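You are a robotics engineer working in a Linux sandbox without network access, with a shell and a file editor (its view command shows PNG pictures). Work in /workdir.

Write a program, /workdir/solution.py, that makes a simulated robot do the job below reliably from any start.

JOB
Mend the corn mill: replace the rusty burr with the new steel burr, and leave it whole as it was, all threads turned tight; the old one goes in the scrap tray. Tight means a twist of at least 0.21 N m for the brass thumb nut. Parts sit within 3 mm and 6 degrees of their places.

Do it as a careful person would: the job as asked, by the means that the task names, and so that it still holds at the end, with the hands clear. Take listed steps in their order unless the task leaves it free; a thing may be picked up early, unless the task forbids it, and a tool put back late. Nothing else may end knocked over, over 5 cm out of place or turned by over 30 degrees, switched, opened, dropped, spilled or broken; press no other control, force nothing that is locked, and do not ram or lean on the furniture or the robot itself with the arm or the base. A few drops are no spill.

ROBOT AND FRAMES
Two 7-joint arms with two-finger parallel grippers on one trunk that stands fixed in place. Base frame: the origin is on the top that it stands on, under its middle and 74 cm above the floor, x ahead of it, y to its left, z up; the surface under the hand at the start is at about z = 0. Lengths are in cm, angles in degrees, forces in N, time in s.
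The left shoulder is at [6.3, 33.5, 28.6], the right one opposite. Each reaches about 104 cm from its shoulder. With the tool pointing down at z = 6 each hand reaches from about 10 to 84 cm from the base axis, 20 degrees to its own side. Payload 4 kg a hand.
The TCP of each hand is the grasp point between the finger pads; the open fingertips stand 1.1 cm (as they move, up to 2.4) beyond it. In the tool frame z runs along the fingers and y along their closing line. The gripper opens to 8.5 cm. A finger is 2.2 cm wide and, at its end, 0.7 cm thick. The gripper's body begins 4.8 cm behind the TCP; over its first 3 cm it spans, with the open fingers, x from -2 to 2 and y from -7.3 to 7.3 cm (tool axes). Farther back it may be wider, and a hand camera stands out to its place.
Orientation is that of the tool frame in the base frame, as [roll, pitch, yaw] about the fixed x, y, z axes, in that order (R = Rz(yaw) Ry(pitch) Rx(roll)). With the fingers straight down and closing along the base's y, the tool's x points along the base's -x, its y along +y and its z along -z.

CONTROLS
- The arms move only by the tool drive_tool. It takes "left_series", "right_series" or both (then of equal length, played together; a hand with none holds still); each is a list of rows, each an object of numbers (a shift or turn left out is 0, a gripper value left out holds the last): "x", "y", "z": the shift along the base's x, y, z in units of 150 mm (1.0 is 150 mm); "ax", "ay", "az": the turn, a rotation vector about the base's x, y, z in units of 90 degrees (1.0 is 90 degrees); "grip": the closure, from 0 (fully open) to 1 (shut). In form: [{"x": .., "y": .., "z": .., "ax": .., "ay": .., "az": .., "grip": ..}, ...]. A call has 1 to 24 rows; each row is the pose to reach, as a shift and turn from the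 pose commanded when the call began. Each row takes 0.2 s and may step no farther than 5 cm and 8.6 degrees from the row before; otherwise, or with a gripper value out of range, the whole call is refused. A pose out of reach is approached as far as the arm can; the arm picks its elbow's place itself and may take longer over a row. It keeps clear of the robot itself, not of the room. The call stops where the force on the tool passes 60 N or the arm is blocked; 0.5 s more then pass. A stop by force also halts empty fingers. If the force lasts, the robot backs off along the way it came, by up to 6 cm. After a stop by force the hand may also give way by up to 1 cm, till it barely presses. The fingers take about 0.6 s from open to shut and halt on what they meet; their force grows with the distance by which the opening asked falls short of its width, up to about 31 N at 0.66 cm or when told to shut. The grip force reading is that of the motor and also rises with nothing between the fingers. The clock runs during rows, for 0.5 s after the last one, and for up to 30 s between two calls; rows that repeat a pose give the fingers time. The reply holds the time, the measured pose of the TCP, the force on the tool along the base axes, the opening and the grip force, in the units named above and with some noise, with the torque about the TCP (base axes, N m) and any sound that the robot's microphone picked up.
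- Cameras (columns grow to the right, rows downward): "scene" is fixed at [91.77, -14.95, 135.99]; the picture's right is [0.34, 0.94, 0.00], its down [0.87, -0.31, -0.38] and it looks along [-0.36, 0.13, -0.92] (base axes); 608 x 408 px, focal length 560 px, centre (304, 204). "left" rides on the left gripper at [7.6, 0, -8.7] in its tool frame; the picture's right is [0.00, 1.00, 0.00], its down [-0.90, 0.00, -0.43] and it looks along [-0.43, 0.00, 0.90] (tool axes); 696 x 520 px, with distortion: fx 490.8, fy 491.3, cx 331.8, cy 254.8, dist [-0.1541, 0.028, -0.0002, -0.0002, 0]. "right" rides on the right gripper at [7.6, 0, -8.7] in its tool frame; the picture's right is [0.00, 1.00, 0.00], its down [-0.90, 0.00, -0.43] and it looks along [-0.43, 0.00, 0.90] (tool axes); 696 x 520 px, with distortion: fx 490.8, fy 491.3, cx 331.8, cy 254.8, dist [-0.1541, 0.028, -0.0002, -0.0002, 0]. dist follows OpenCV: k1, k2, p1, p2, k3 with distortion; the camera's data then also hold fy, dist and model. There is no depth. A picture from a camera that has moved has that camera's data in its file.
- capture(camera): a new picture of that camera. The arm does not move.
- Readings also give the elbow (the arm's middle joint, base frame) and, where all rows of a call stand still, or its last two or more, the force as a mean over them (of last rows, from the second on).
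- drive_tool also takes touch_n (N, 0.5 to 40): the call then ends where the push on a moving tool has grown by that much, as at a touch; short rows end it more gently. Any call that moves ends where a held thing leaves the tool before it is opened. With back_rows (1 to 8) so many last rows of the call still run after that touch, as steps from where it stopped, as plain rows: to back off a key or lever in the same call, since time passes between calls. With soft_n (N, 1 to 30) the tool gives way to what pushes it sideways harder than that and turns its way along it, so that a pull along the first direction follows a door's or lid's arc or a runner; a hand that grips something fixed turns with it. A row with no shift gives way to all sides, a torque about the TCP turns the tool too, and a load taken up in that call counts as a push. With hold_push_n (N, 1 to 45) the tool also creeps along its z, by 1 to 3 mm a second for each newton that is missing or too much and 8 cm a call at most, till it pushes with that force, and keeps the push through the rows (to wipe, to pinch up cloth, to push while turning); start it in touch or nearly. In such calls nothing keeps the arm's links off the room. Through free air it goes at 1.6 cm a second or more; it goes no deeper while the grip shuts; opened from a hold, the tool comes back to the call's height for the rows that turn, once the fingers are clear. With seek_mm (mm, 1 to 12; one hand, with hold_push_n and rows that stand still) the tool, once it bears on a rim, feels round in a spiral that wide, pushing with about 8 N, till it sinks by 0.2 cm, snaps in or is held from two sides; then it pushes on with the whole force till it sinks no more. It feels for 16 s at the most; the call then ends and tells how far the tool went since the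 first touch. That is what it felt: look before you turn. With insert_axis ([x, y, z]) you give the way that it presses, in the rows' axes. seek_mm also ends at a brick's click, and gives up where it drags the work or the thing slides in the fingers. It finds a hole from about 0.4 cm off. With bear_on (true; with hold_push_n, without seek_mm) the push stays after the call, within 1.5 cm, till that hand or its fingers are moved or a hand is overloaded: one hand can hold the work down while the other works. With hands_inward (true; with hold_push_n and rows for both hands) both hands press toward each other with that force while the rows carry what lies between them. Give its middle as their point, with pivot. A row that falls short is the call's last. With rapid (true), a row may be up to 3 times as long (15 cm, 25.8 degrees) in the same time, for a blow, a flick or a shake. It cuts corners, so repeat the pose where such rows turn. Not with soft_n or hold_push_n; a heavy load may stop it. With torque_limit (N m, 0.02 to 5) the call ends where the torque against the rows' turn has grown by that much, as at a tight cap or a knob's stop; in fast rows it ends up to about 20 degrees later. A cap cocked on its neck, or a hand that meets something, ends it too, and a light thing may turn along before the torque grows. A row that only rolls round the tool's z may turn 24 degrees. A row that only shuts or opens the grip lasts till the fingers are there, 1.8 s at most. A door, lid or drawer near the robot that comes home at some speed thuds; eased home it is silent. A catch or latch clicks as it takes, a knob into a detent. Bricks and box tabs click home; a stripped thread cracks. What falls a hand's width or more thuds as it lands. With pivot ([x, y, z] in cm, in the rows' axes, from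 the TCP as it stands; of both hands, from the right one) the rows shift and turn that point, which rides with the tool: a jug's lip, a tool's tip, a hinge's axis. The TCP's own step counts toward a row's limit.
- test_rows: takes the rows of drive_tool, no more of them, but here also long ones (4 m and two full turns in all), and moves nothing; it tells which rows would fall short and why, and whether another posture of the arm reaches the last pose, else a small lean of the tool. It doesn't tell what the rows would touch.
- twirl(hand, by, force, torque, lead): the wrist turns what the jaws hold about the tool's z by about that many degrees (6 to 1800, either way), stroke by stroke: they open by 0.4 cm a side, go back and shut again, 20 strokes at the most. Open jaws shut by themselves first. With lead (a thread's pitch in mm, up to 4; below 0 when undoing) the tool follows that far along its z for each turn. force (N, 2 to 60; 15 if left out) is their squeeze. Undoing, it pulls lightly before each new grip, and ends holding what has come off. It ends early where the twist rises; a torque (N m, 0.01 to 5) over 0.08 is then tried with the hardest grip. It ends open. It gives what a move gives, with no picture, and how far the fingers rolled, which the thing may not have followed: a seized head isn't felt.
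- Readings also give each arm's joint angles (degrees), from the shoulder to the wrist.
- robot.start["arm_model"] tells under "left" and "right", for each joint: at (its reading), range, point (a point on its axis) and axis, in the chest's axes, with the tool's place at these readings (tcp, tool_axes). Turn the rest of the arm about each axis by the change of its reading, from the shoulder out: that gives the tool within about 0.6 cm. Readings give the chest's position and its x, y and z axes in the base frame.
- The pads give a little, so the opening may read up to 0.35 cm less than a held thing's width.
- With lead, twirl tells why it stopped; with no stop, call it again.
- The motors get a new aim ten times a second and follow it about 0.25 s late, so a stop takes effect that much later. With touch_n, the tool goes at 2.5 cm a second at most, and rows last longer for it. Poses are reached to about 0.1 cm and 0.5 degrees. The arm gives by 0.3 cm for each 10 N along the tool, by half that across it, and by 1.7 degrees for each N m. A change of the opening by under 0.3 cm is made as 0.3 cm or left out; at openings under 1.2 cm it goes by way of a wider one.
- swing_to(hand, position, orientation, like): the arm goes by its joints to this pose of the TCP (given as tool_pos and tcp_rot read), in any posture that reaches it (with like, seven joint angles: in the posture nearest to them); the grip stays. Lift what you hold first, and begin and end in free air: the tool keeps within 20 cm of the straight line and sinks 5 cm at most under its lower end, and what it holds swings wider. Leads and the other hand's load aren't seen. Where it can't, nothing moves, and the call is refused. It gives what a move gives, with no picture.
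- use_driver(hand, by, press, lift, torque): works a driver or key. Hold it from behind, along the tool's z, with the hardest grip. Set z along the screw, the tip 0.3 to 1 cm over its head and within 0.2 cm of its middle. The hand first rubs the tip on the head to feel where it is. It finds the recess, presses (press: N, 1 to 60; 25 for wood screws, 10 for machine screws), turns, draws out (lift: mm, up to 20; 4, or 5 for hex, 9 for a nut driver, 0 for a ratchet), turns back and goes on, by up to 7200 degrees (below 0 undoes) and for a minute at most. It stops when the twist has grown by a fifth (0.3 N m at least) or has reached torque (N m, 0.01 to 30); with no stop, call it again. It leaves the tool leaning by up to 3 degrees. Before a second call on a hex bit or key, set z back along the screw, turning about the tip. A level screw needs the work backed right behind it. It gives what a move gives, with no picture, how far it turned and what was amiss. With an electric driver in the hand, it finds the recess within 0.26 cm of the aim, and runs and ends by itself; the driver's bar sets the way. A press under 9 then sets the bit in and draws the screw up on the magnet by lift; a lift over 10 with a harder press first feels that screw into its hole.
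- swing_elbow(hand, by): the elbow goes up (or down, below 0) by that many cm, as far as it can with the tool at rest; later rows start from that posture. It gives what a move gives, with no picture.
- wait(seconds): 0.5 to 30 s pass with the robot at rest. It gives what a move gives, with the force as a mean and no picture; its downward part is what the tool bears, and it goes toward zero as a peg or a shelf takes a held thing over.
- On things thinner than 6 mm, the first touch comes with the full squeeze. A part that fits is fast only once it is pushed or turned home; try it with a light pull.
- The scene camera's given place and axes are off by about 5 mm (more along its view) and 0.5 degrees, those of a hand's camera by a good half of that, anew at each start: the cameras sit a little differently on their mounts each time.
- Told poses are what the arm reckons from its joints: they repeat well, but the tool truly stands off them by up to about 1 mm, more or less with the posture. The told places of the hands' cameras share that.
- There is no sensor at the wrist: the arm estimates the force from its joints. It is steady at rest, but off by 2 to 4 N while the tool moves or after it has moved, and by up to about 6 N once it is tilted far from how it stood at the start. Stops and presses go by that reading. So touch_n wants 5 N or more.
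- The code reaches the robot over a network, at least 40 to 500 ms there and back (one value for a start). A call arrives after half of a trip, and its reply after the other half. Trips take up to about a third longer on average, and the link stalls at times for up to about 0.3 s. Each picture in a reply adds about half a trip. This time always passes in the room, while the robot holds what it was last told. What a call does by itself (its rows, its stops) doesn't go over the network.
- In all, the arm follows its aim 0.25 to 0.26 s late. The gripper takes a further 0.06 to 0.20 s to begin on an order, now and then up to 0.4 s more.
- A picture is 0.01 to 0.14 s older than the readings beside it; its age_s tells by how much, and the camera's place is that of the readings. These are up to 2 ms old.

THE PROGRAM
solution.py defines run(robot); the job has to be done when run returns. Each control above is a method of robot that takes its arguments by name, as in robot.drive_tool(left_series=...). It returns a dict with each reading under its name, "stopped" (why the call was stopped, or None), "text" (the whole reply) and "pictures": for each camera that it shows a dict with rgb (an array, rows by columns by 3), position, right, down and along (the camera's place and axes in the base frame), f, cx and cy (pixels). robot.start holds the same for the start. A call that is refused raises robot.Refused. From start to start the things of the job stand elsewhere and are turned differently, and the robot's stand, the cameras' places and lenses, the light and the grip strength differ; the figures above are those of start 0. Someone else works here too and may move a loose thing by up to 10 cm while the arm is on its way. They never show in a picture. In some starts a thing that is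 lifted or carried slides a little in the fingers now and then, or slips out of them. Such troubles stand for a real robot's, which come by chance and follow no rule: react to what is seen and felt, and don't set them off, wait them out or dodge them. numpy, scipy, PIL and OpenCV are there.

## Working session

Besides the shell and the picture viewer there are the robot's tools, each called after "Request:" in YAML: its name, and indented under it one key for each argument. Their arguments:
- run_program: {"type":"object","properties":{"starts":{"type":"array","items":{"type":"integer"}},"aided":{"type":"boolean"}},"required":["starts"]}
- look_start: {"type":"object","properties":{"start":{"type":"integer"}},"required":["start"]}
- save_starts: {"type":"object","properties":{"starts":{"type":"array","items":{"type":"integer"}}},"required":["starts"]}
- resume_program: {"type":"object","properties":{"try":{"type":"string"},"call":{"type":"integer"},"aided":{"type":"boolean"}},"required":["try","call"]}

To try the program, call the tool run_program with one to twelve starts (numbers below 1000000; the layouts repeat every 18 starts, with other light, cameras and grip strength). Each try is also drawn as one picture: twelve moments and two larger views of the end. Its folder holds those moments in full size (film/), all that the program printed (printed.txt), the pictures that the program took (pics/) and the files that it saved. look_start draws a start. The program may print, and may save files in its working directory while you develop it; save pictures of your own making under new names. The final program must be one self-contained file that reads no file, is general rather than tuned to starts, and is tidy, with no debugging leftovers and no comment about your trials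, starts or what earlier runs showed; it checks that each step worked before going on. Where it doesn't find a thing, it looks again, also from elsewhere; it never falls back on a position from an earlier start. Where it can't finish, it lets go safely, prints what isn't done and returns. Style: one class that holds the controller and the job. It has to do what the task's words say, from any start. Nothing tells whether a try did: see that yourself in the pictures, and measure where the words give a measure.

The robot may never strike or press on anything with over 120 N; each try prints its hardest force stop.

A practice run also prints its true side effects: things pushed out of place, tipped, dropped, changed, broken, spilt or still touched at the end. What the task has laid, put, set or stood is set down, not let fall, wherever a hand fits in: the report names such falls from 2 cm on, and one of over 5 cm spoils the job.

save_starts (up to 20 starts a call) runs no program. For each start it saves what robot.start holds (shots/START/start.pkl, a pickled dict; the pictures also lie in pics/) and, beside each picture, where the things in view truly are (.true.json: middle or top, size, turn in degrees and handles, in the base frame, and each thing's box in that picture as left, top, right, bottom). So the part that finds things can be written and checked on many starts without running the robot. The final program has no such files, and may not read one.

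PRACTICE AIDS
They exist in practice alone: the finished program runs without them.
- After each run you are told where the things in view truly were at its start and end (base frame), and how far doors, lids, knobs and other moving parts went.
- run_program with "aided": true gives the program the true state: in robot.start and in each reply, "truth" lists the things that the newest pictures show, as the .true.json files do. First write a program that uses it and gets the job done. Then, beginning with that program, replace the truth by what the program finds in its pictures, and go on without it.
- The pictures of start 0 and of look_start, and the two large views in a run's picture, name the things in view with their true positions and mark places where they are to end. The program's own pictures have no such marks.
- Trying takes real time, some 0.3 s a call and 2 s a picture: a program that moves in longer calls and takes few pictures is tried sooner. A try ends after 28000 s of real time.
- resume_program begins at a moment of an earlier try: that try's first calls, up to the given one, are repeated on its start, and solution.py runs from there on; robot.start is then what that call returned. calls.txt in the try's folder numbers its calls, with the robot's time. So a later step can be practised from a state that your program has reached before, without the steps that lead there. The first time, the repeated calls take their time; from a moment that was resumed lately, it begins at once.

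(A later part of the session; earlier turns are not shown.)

```bash
cd /workdir && ls && wc -l src/*.py && cat dev/build.sh && cat src/a_vision.py
```

```text
dev
pics
runs
shots
solution.py
src
src_011
src_013
src_014_pre
src_019
src_020
src_024
start0
view
  491 src/a_vision.py
 1037 src/b_job.py
 1528 total
#!/bin/sh
cd /workdir
if [ "$1" = final ]; then cat src/a_vision.py src/b_job.py > solution.py; else shift; cat src/a_vision.py src/b_job.py dev/wrap.py "$@" > solution.py; fi
python -m py_compile solution.py && rm -rf __pycache__
"""Mend the corn mill: take it apart, change the burr, and build it up again.

Lengths are in cm and angles in degrees. A part's origin is the middle of its bore at its underside.
A tool pose is [x, y, z, azimuth, lean, roll]: the azimuth is the bearing of the camera's side of the
hand, and a lean tips the fingers toward that bearing.
"""
from types import SimpleNamespace

import cv2
import numpy as np
from scipy.spatial.transform import Rotation

AHEAD, LEFT, UP = np.eye(3)
WOOD, STEEL, IRON, BRASS, RED, RUST, PAPER, HIDDEN = (1 << k for k in range(8))
TABLE_COLOUR = np.array([0.17, 0.325])      # redness and yellowness: the logarithms of red to green and green to blue


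# ---------------------------------------------------------------- geometry

def unit(azimuth):
    return np.array([np.cos(np.radians(azimuth)), np.sin(np.radians(azimuth)), 0.0])


def bearing(v):
    return np.degrees(np.arctan2(v[1], v[0]))


def wrap(angle, period=360.0):
    return (angle + period / 2) % period - period / 2


def turn(vector):
    return Rotation.from_rotvec(vector, degrees=True).as_matrix()


def place_of(p, R):
    """A thing's place; its yaw is told by an axis that lies about level."""
    yaw = bearing(R[:, 0]) if abs(R[2, 0]) < 0.6 else bearing(R[:, 1]) - 90
    return SimpleNamespace(p=np.array(p, float), R=R, yaw=yaw, tilt=np.degrees(np.arccos(np.clip(R[2, 2], -1, 1))))


def placing(p, yaw=0.0):
    """An upright thing's place."""
    return SimpleNamespace(p=np.array(p, float), R=turn(yaw * UP), yaw=yaw, tilt=0.0)


def on_its_side(at):
    return 45 < at.tilt < 135


def spread_out(points, at):
    """Points of a thing in the base frame; further columns are kept."""
    points = np.array(points, float)
    points[:, :3] = points[:, :3] @ at.R.T + at.p
    return points


# ---------------------------------------------------------------- what the things look like
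# An edge sample is [point, tangent, side it is seen from]; a patch is [point, colours, wanted or not].

WALL = None


def ring(radius, z, count=30, x=0.0, side=UP):
    """A circle on a face that looks to a side, or round a wall."""
    return np.array([[*(radius * unit(a) + [x, 0, z]), *unit(a + 90), *(unit(a) if side is WALL else side)]
                     for a in np.arange(count) * 360 / count])


def line(a, b, count, side=UP):
    a, b = np.array(a, float), np.array(b, float)
    return np.array([[*(a + (b - a) * (k + 0.5) / count), *((b - a) / np.linalg.norm(b - a)), *side]
                     for k in range(count)])


def repeated(edges, times, first=0.0):
    return np.vstack([(edges.reshape(-1, 3) @ turn((first + k * 360 / times) * UP).T).reshape(-1, 9)
                      for k in range(times)])


def shifted(samples, x=0.0, y=0.0, z=0.0):
    return samples + np.pad([x, y, z], (0, samples.shape[1] - 3))


def hexagon(flats, z, count):
    return repeated(line((flats / 2, -flats / 4.2, z), (flats / 2, flats / 4.2, z), count), 6)


def stripe(start, end, width, z, count, y=0.0):
    return np.vstack([line((start, y + s, z), (end, y + s, z), count) for s in (-width / 2, width / 2)])


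def oblong(x, y, z, corner):
    return repeated(np.vstack([line((x, corner - y, z), (x, y - corner, z), 12),
                               line((corner - x, y, z), (x - corner, y, z), 12)]), 2)


def on_leaflet(edges):
    """Edges drawn flat round the leaflet's middle, tipped up as that leans."""
    edges = (shifted(edges, y=14.85).reshape(-1, 3) @ turn(63 * AHEAD).T).reshape(-1, 9)
    return np.hstack([edges[:, :6], np.tile(UP, (len(edges), 1))])


def patches(samples, colours, wanted=True):
    return np.array([[*s[:3], colours, wanted] for s in samples])


def shape(edges, colours, size, period, share=0.5):
    """A thing as it stands; a fit needs a share of its patches, and enough edge samples, in view for a full score."""
    edges = np.vstack(edges)
    return SimpleNamespace(edges=edges, patches=np.vstack(colours), size=size, period=period, share=share,
                           enough=0.8 * share * len(edges), rest=placing((0, 0, 0)))


def burr_shape(colour, face):
    return shape([ring(2.8, 2.2, 48), hexagon(1.68, 2.2, 6), repeated(stripe(1.5, 2.5, 0.14, 2.2, 2, 0.4), 18)],
                 [patches(ring(1.25, 2.2, 6), face), patches(ring(2.25, 2.2, 18), face),
                  patches(ring(3.9, 0.0, 12), colour, False)], 2.8, 60)


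NUT_EDGES = [ring(1.35, 1.8), ring(0.42, 1.8), ring(1.49, 0.7, side=WALL)]
ARM_EDGES = [stripe(1.8, 8.5, 1.54, 0.73, 14), ring(0.91, 5.24, 14, x=10)]
SPOKE_EDGES = [stripe(1.4, 3.5, 0.4, 3.42, 6), line((3.6, -0.15, 3.42), (3.6, 0.15, 3.42), 3),
               *(line((1.8, 0.2 * s, 2.85), (3.2, 0.2 * s, 2.85), 4, (0, s, 0)) for s in (-1, 1))]
FUNNEL_EDGES = [ring(6.19, 5.85), ring(6.19, 5.28, side=WALL), ring(5.78, 5.85), ring(3.33, 3.05),
                repeated(np.vstack(SPOKE_EDGES), 3, 30)]
PLATE_EDGES = [oblong(7.47, 5.98, 0.68, 0.6)] + [shifted(hexagon(1.17, 1.36, 1), x, y)
                                                  for x in (-6.2, 6.2) for y in (-4.7, 4.7)]
DRAWINGS = [(-14.8, 3.4), (-2.5, -10.5), (-2.5, -9.3), (5.2, 2), (15.2, 2), (11.4, -12.2)]      # the leaflet's red ones
SHAPES = {
    'nut': shape(NUT_EDGES, [patches(ring(0.9, 1.8, 8), BRASS), patches(ring(1.3, 1.2, 8), BRASS),
                             patches(ring(0.15, 1.8, 3), WOOD, False), patches(ring(2.5, 0.6, 10), BRASS, False)], 1.5, 0),
    'crank': shape([ring(1.4, 1.6), ring(1.4, 0.0, side=WALL), hexagon(1.06, 1.6, 5), *ARM_EDGES],
                   [patches(ring(1.0, 1.6, 8), IRON), patches(stripe(2, 8, 0.8, 0.7, 5), IRON),
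                    patches(stripe(2.5, 8, 3.2, 0.7, 4), IRON, False),
                    patches(ring(0.6, 4.5, 4, x=10), WOOD | RUST)], 6.0, 360),
    'hopper': shape([*FUNNEL_EDGES, ring(1.3, 7.7, 24), ring(0.74, 7.7, 24)],
                    [patches(ring(4.4, 4.3, 12), STEEL), patches(ring(5.6, 5.6, 16), STEEL),
                     patches(ring(7.2, 5.5, 16), STEEL, False)], 4.0, 120),
    'steel burr': burr_shape(STEEL, STEEL | IRON),
    'rusty burr': burr_shape(RUST, RUST),
    'tray': shape([oblong(6.43, 5.48, 2.35, 1.2)],
                  [patches(oblong(5.3, 4.3, 1.0, 0)[::2], STEEL | RUST), patches(ring(2.5, 0.4, 6), STEEL | RUST),
                   patches(oblong(7.6, 6.6, 1.5, 0)[::2], STEEL, False)], 6.0, 180),
    'bare mill': shape([*PLATE_EDGES, ring(4.59, 6.9), ring(3.98, 6.9), ring(0.3, 17.4, 16)],
                       [patches(ring(4.3, 6.9, 12), RED), patches(stripe(-7, 7, 7, 0.8, 2), RED)], 6.0, 180),
    'mill': shape([*PLATE_EDGES, shifted(np.vstack(FUNNEL_EDGES), z=6.2), shifted(np.vstack(ARM_EDGES), z=14),
                   shifted(np.vstack(NUT_EDGES), z=15.6)],
                  [patches(ring(5.2, 11.3, 16), STEEL), patches(ring(0.9, 17.4, 6), BRASS),
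                   patches(stripe(2.5, 8.5, 0.6, 14.7, 4), IRON), patches(oblong(6.8, 5.3, 0.8, 1.5)[::4], RED),
                   patches(oblong(9.5, 8, 0, 0)[::6], RED, False)], 6.0, 360),
    'leaflet': shape([on_leaflet(oblong(21, 14.85, 0, 0))],
                     [patches(on_leaflet(oblong(20, 13.9, 0, 0)[::2]), PAPER | STEEL | BRASS),
                      patches(on_leaflet(oblong(19, 12.5, 0, 0)[::4]), PAPER | STEEL | BRASS | IRON | RED),
                      patches(on_leaflet(oblong(22.5, 16.4, 0, 0)[::3]), WOOD),
                      *(patches(on_leaflet(shifted(ring(0.9, 0, 5), *xy)), PAPER | STEEL | WOOD, False) for xy in DRAWINGS)],
                     15.0, 360, share=0.9),
}


def outline(profile, side, count, x=0.0):
    """The outline of a turned wall, given as pairs of radius and height, seen from one side."""
    return np.vstack([shifted(line(r * across + z * UP, r2 * across + z2 * UP, count, side), x)
                      for (r, z), (r2, z2) in zip(profile, profile[1:]) for across in np.cross([side, -side], UP)])


def turned(profile, count):
    """The edges of a turned wall that has tipped ahead."""
    return np.vstack([outline(profile, -AHEAD, count), *(ring(r, z, side=WALL) for r, z in profile)])


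def underside(*circles):
    return np.vstack([ring(r, z, side=-UP) for r, z in circles])


def fallen(tilt, height, edges, colours, size, period=360, enough=0.8):
    """A thing that has fallen over by a tilt (a rotation vector), which leaves its origin at a height."""
    edges, R = np.vstack(edges), turn(tilt)
    points = edges[:, :3] @ R.T
    round_it = np.array([points[np.argmax(points @ unit(a))] + 1.3 * unit(a) for a in range(0, 360, 30)]) @ R
    thing = shape([edges], [*colours, patches(round_it, colours[0][0, 3], False)], size, period)
    thing.enough, thing.rest = enough * (edges[:, 6:] @ R[2] > 0.5).sum(), place_of(height * UP, R)
    return thing


def lying_crank(side):
    knob = outline([(0.8, 0.8), (1.25, 2.2), (1.4, 3.6), (0.91, 5.24)], side * LEFT, 4, x=10)
    hub = [ring(1.4, 1.6), underside((1.4, 0)), ring(1.4, 0, side=WALL), ring(1.4, 1.6, side=WALL)]
    arm = [line((1.8, 0.77 * side, z), (8.5, 0.77 * side, z), 14, side * LEFT) for z in (0, 0.73)]
    colours = [patches(stripe(2, 9, 0.8, 0.36, 6), IRON), patches(ring(1.0, 0.8, 8), IRON),
               patches(outline([(0.7, 1.2), (1.0, 4.0)], LEFT, 3, x=10), RUST),
               *(patches(stripe(2.5, 7.5, 0, z, 3), IRON | STEEL, False) for z in (-1.2, 1.9))]
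    return fallen(82 * side * AHEAD, 1.3, [knob, *hub, *arm], colours, 6.0)


def lying_burr(colour):
    return fallen(90 * LEFT, 2.8, [turned([(2.8, 0), (2.8, 2.2)], 6), SHAPES['steel burr'].edges, underside((2.8, 0))],
                  [patches(ring(2.1, 1.1, 12), colour)], 2.8)


def plain_burr(colour, tilt):
    """A burr with its plain face up."""
    z, side = (0, -UP) if tilt else (2.2, UP)
    edges = np.vstack([ring(2.8, z, 48), hexagon(1.68, z, 6)])
    edges[:, 6:] = side
    return fallen(tilt * LEFT, 2.2 - z, [edges], [patches(ring(r, z, 12), colour) for r in (1.4, 2.25)], 2.8, 60, enough=1.4)


NUT_COLOURS = [patches(ring(1.15, 1.2, 8), BRASS), patches(ring(0.7, 0.3, 6), BRASS)]
FALLEN = {
    'nut': [fallen(90 * LEFT, 1.5, [turned([(1.0, 0), (1.0, 0.5), (1.5, 0.75), (1.5, 1.7)], 3), *NUT_EDGES[:2],
                                    underside((0.42, 0), (1.0, 0))], NUT_COLOURS, 1.5),
            fallen(180 * LEFT, 1.8, [underside((0.42, 0), (1.0, 0), (1.5, 0.75))], NUT_COLOURS, 1.5, 0)],
    'crank': [lying_crank(1), lying_crank(-1)],
    'hopper': [fallen(68 * LEFT, 3.55, [*(ring(r, z, 48, side=WALL)[17:32] for r, z in ((3.78, 0), (3.78, 3.0), (5.9, 5.85))),
                                       ring(5.82, 5.9, 20), ring(0.74, 7.7, 12), outline([(1.3, 6.5), (1.3, 7.7)], -AHEAD, 5)],
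                      [patches(stripe(-3.2, -2.4, w, z, 1), STEEL | IRON) for w in (1.5, 4.5) for z in (0.7, 2.0)]
                      + [patches(stripe(-0.8, 0.8, 1, 7, 2), STEEL | IRON), patches(stripe(3, 5, 4, 5.7, 1), STEEL | IRON)], 4.0),
               fallen(180 * LEFT, 7.5, [underside((3.78, 0), (3.36, 0), (1.3, 2.8), (0.76, 2.8), (6.2, 5.6))],
                      [patches(ring(r, z, 12), STEEL | IRON) for r, z in ((3.57, 0), (1.03, 2.8), (5.4, 4.8))], 8.0, 0)],
    'steel burr': [lying_burr(STEEL | IRON), plain_burr(STEEL, 180)],
    'rusty burr': [lying_burr(RUST), plain_burr(RUST, 0)],      # scrap stands as well on either face
}


# ---------------------------------------------------------------- pictures

def colour_cast(colours, light):
    """By how much a picture's wood is redder and yellower than the table's is."""
    cast = np.zeros(2)
    for leeway in (0.17, 0.12, 0.12):
        woody = (abs(colours - TABLE_COLOUR - cast).max(axis=2) < leeway) & (light > 90)
        if woody.mean() > 0.05:
            cast = np.average(colours[woody], axis=0, weights=light[woody] ** 4) - TABLE_COLOUR
    return cast


def colour_labels(image):
    """Colour flags for each pixel."""
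    colours, light = -np.diff(np.log(image + 4)), image.max(axis=2)
    red_clipped = (image[..., 0] > 246) & (image[..., 1] < 250) & (colours[..., 1] > 0.17)
    colours[red_clipped, 0] = np.maximum(colours[red_clipped, 0], TABLE_COLOUR[0])
    redness, yellowness = np.moveaxis(colours - colour_cast(colours[::4, ::4], light[::4, ::4]), 2, 0)
    glare = (image[..., :2].min(axis=2) > np.where(yellowness > 0.24, 165, 205)) & (redness < 0.09)
    wood = (abs(redness - 0.19) < 0.12) & (abs(yellowness - 0.37) < 0.15) & (light > 55)
    return (WOOD * wood
            + STEEL * ((redness < 0.08) & (redness + yellowness < 0.17) & (light > 55))
            + IRON * ((redness < 0.12) & (yellowness < 0.16) & (light < 110))
            + BRASS * ((yellowness > 0.6) | (yellowness - redness > 0.4) | glare)
            + RED * ((redness > 0.36) & (yellowness < 0.2))
            + RUST * ((redness > 0.3) & (abs(yellowness - 0.38) < 0.22))
            + PAPER * ((abs(redness - 0.03) < 0.08) & (abs(yellowness - 0.1) < 0.11) & (light > 95))).astype(np.uint8)


def view_of(picture):
    """A picture with its camera, its colour flags and its grain (the edges' direction, as a doubled angle)."""
    image = cv2.GaussianBlur(np.asarray(picture['rgb'], np.float32), (0, 0), 0.7)
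    gx, gy = (cv2.Sobel(image, -1, k, 1 - k, scale=1 / 8) for k in (1, 0))
    xx, yy, xy = (cv2.GaussianBlur((a * b).sum(axis=2), (0, 0), 0.8) for a, b in ((gx, gx), (gy, gy), (gx, gy)))
    labels = colour_labels(image)
    bare = cv2.erode(labels & WOOD, np.ones((5, 5), np.uint8))
    axes = np.array([picture['right'], picture['down'], picture['along']]).T
    return SimpleNamespace(
        image=image, labels=labels, grain=np.dstack([yy - xx, -2 * xy]) * ((1 - bare) / (xx + yy + 60))[..., None],
        p=np.array(picture['position'], float), R=Rotation.from_matrix(axes).as_matrix(),
        focal=np.array([picture['f'], picture.get('fy', picture['f'])]), centre=np.array([picture['cx'], picture['cy']]),
        dist=np.array(picture.get('dist', np.zeros(5)), float))


def remounted(view, change):
    """The view with its camera shifted and turned in its own axes."""
    return SimpleNamespace(**dict(vars(view), p=view.p + view.R @ change[:3], R=view.R @ turn(change[3:])))


def project(view, points):
    c = (points - view.p) @ view.R
    x, y = (c[..., k] / np.maximum(c[..., 2], 1e-3) for k in (0, 1))
    r = np.minimum(x * x + y * y, 1.5)
    k1, k2, p1, p2, k3 = view.dist
    g = 1 + r * (k1 + r * (k2 + r * k3))
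    return np.stack([x * g + 2 * p1 * x * y + p2 * (r + 2 * x * x),
                     y * g + p1 * (r + 2 * y * y) + 2 * p2 * x * y], axis=-1) * view.focal + view.centre


def hide(view, points):
    """Flag the pixels that a convex body covers."""
    points = points[(points - view.p) @ view.R[:, 2] > 0.5 * np.linalg.norm(points - view.p, axis=1)]
    if len(points):
        cv2.fillConvexPoly(view.labels, cv2.convexHull(np.round(project(view, points)).astype(np.int32)), HIDDEN)


def fingertip(opening):
    """How far the fingertips stand beyond the TCP."""
    return 2.35 - 1.2 * (opening / 8.5) ** 2.5


def hide_fingers(view, hand, opening):
    y, tip = opening / 2, fingertip(opening)
    for side in (-1, 1):
        for solid in ([(y, tip), (y + 0.9, tip), (y + 1.7, tip - 1.9), (y, tip - 3.8), (y + 1.7, tip - 3.8)],
                      [(y + 0.1, tip - 3.2), (y + 2.4, tip - 3.2), (7.3, -5.0), (y * 0.8, -5.5)]):
            hide(view, spread_out([(x, side * a, b) for a, b in solid for x in (-1.1, 1.2)], hand))


def top_only(view, bodies):
    """The view with some convex bodies hidden, and all that lies beyond the top."""
    wood = cv2.morphologyEx(view.labels & WOOD, cv2.MORPH_OPEN, np.ones((11, 11), np.uint8))
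    if wood.any():
        cv2.fillConvexPoly(wood, cv2.convexHull(cv2.findNonZero(wood)), WOOD)
    view = SimpleNamespace(**dict(vars(view), labels=np.where(wood, view.labels, HIDDEN).astype(np.uint8)))
    for points in bodies:
        hide(view, points)
    return view


def without_glare(view):
    """The view with no white glare counted as brass."""
    return SimpleNamespace(**dict(vars(view), labels=view.labels - (view.labels & BRASS) * (view.labels & (STEEL | PAPER) > 0)))


def labels_at(view, uv):
    height, width = view.labels.shape
    u, v = np.round(uv[..., 0]).astype(int), np.round(uv[..., 1]).astype(int)
    inside = (u > 1) & (u < width - 2) & (v > 1) & (v < height - 2)
    return np.where(inside, view.labels[v * inside, u * inside], HIDDEN)


def read_at(layer, uv):
    return cv2.remap(layer, np.clip(uv, -9, 9999).astype(np.float32), None, cv2.INTER_LINEAR)


def edges_in(view, edges, p, R):
    """Pixels, directions and visibility of a thing's edge samples, for one place or a stack of places."""
    points, tangents, sides = (edges[:, k:k + 3] @ np.swapaxes(R, -1, -2) for k in (0, 3, 6))
    points = points + p[..., None, :]
    uv = project(view, points)
    along = project(view, points + 0.02 * tangents) - uv
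    sight = view.p - points
    seen = ((sight * sides).sum(axis=-1) > 0.15 * np.linalg.norm(sight, axis=-1)) & (labels_at(view, uv) != HIDDEN)
    return uv, along / (np.linalg.norm(along, axis=-1, keepdims=True) + 1e-12), seen


def along_grain(grain, along):
    return grain[..., 0] * (along[..., 0] ** 2 - along[..., 1] ** 2) + grain[..., 1] * 2 * along[..., 0] * along[..., 1]


def colour_score(views, thing, p, R):
    """How well the colours agree at a stack of places; both the thing and its surroundings have to."""
    points = thing.patches[:, :3] @ np.swapaxes(R, -1, -2) + p[:, None]
    labels = np.array([labels_at(view, project(view, points)) for view in views])
    seen, wanted = labels != HIDDEN, thing.patches[:, 4] > 0
    agree = (((labels & thing.patches[:, 3].astype(int)) > 0) == wanted) & seen
    score = agree[..., wanted].sum(axis=(0, 2)) / np.maximum(seen[..., wanted].sum(axis=(0, 2)), thing.share * wanted.sum())
    return score * (1 - (seen & ~agree)[..., ~wanted].sum(axis=(0, 2)) / (seen[..., ~wanted].sum(axis=(0, 2)) + 4))


def edge_score(views, thing, p, R, blur):
    """How well the edges agree at a stack of places, with the pictures' edges smeared by blur cm."""
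    total, count = 0.0, 0
    for view in views:
        pixels = max(0.5, blur * view.focal[0] / np.linalg.norm(p[0] - view.p))
        uv, along, seen = edges_in(view, thing.edges, p, R)
        grain = read_at(cv2.GaussianBlur(view.grain, (0, 0), pixels), uv)
        total += (along_grain(grain, along) * seen).sum(axis=1) * (1 + pixels / 3)
        count += seen.sum(axis=1)
    return total / np.maximum(count, thing.enough)


def nearest_edges(view, edges, p, R, reach):
    """For each edge sample the picture's nearest edge within reach pixels: place, normal, weight, visibility."""
    uv, along, seen = edges_in(view, edges, p, R)
    normal = along[:, ::-1] * [1, -1]
    steps = np.arange(-reach - 1, reach + 1.01, 0.5)
    across = uv[:, None] + steps[:, None] * normal[:, None]
    profile = sum(read_at(view.image, across + k * along[:, None]) for k in (-1.5, 0, 1.5)) / 3
    slope = np.linalg.norm(profile[:, 2:] - profile[:, :-2], axis=2)
    before, here, after, steps = slope[:, :-2], slope[:, 1:-1], slope[:, 2:], steps[2:-2]
    grain = read_at(view.grain, across[:, 2:-2])
    parallel = along_grain(grain, along[:, None]) > 0.8 * np.linalg.norm(grain, axis=2)
    weight = ((here >= before) & (here > after) & parallel) * here ** 2 / (here ** 2 + 25)
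    best = np.arange(len(uv)), np.argmax(weight * np.exp(-(steps / reach) ** 2), axis=1)
    fraction = np.clip(0.25 * (before - after)[best] / np.minimum((before - 2 * here + after)[best], -1e-6), -0.3, 0.3)
    return uv + (steps[best[1]] + fraction)[:, None] * normal, normal, weight[best] * seen, seen


def displaced(guess, x, azimuth):
    """Places reached from a guess by shifts and turns, given along and across a bearing."""
    axes = turn(azimuth * UP)
    return guess.p + x[..., :3] @ axes.T, turn(x[..., 3:6] @ axes.T) @ guess.R


def refine(views, thing, guess, doubt, azimuth=0.0, first=(), mount_doubt=(0,) * 6, reaches=(5, 3, 2, 2)):
    """Fit a thing's place (and the camera's mount) to the pictures' edges; a doubt of 0 fixes that freedom."""
    doubt, x = np.array([*doubt, *mount_doubt], float), np.pad(np.array(first, float), (0, 12 - len(first)))
    free = np.flatnonzero(doubt)

    def state(x):
        return [remounted(view, x[6:]) for view in views], *displaced(guess, x, azimuth)

    def misses(x):
        cameras, p, R = state(x)
        points = thing.edges[:, :3] @ R.T + p
        return np.concatenate([((project(c, points) - m[0]) * m[1]).sum(axis=1) for c, m in zip(cameras, matches)])

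    for reach in reaches:
        cameras, p, R = state(x)
        matches = [nearest_edges(camera, thing.edges, p, R, reach) for camera in cameras]
        weight, seen = (np.concatenate([m[k] for m in matches]) for k in (2, 3))
        miss, step = misses(x), np.zeros(len(free))
        slope = np.array([misses(x + 0.001 * doubt[k] * np.eye(12)[k]) - miss for k in free]).T * 1000
        for _ in range(4):
            trust = 0.3 * weight / (1 + ((miss + slope @ step) / (0.4 * reach)) ** 2) ** 2
            step = -np.linalg.solve(slope.T @ (trust[:, None] * slope) + np.eye(len(free)),
                                    slope.T @ (trust * miss) + x[free] / doubt[free])
        x[free] += step * doubt[free]
    cameras, p, R = state(x)
    return SimpleNamespace(**vars(place_of(p, R)), x=x,
                           edges=(weight / (1 + (misses(x) / 1.2) ** 4)).sum() / max(seen.sum(), thing.enough),
                           colours=colour_score(cameras, thing, p[None], R[None])[0])


def search(views, thing, guess, bounds, azimuth=0.0):
    """The best place of a thing within bounds of a guess: by colour first, then by ever sharper edges."""
    random = np.random.default_rng(0)
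    bounds = np.array([*bounds[:5], min(bounds[5], thing.period / 2)], float)
    scale = np.array([1, 1, 1] + [57.3 / thing.size] * 3)
    step = min(bounds[0] / 2, max(0.6, thing.size / 7))
    count = int(np.clip(np.prod(np.maximum(1.5 * bounds / scale / step, 1)), 1000, 60000))
    x = random.uniform(-1, 1, (count, 6)) * bounds * (np.arange(count) > 0)[:, None]
    x = x[np.argsort(-colour_score(views, thing, *displaced(guess, x, azimuth)))[:1000], None]
    for keep in (64, 32, 16, 10, 6, 4, 3, 3):
        p, R = displaced(guess, x.reshape(-1, 6), azimuth)
        score = (colour_score(views, thing, p, R) + edge_score(views, thing, p, R, 0.6 * step)).reshape(len(x), -1)
        order = np.argsort(-score.max(axis=1))[:keep]
        parents = x[order, score.argmax(axis=1)[order]]
        noise = random.normal(size=(keep, 640 // keep, 6)) * np.minimum(step * scale, bounds / 2)
        noise[:, 0] = 0
        x, step = np.clip(parents[:, None] + noise, -bounds, bounds), 0.65 * step
    fits = [refine(views, thing, guess, bounds / 2, azimuth, first, reaches=(8, 5, 3, 2, 2)) for first in parents]
    best = max(fits, key=merit)
    spun = np.array([[*best.x[:5], yaw] for yaw in np.arange(-bounds[5], bounds[5] + 1)])
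    first = spun[np.argmax(edge_score(views, thing, *displaced(guess, spun, azimuth), 0.03))]
    return max(best, refine(views, thing, guess, bounds / 2, azimuth, first), key=merit)


def survey(views, thing, guess):
    """Fit a standing thing and the camera's mount to views from several sides, beginning with each view's own fit."""
    places = np.concatenate([search([view], thing, guess, [2.5, 2.5, 0, 0, 0, 5]).p[:2] for view in views])
    slopes = np.vstack([np.hstack([np.eye(2), -view.R[:2, :2]]) for view in views])
    x, y, *shift = np.linalg.lstsq(slopes, places, rcond=None)[0]
    return refine(views, thing, placing((x, y, 0), guess.yaw), [0.5, 0.5, 0.1, 0, 0, 2], first=[0] * 6 + shift,
                  mount_doubt=[0.25] * 6, reaches=(12, 10, 8, 6, 4, 3, 2, 2))


def merit(fit):
    return fit.edges + 0.3 * fit.colours


def plausible(fit):
    return fit.edges > 0.38 and fit.colours > (0.2 if fit.edges > 0.8 else 0.4)


def lie_of(name, at):
    """The shape that goes with the way in which a thing lies."""
    return min((SHAPES[name], *FALLEN.get(name, ())), key=lambda thing: np.linalg.norm(thing.rest.R[2] - at.R[2]))


def best_lie(view, name, p, reach, floor_under):
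    """The best fit of a part that has fallen near a place, over all the ways in which it can come to lie or lean."""
    fits = []
    for thing in (SHAPES[name], *FALLEN[name]):
        start = place_of([*p[:2], thing.rest.p[2] + floor_under(p)], thing.rest.R)
        fit = search([view], thing, start, [reach, reach, 0, 0, 0, 180])
        fit.p[2] = thing.rest.p[2] + floor_under(fit.p)
        fit = search([view], thing, fit, [1.5 * thing.size, 1.5 * thing.size, 0, 0, 0, 180])
        for rise, tilt in ((1.5, 30), (0, 20)):
            leaning = search([view], thing, fit, [1.5, 1.5, min(rise, thing.size / 2), tilt, tilt, 10])
            if leaning.p[2] > thing.rest.p[2] - 0.2:
                break
        fits.append(leaning if merit(leaning) > merit(fit) + 0.1 else fit)
    return max(fits, key=lambda fit: merit(fit) * min(fit.colours, 0.7))


def nut_in(views, hopper):
    """How a nut that lies anyhow in the hopper fits some views; that goes by its colour alone."""
    grid = np.mgrid[-4.4:4.5:0.2, -4.4:4.5:0.2, 4.4:5].reshape(3, -1).T
    grid = grid[np.hypot(*grid.T[:2]) < 4.4] + hopper.p
    brass = np.any([labels_at(without_glare(view), project(view, grid)) & BRASS for view in views], axis=0)
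    covered = (np.linalg.norm(grid[:, None] - grid[brass], axis=2) < 1.8).sum(axis=1)
    middle = grid[covered == covered.max()].mean(axis=0)
    return SimpleNamespace(**vars(placing(middle - 0.9 * UP)), edges=0.5, colours=covered.max() / 75)
```

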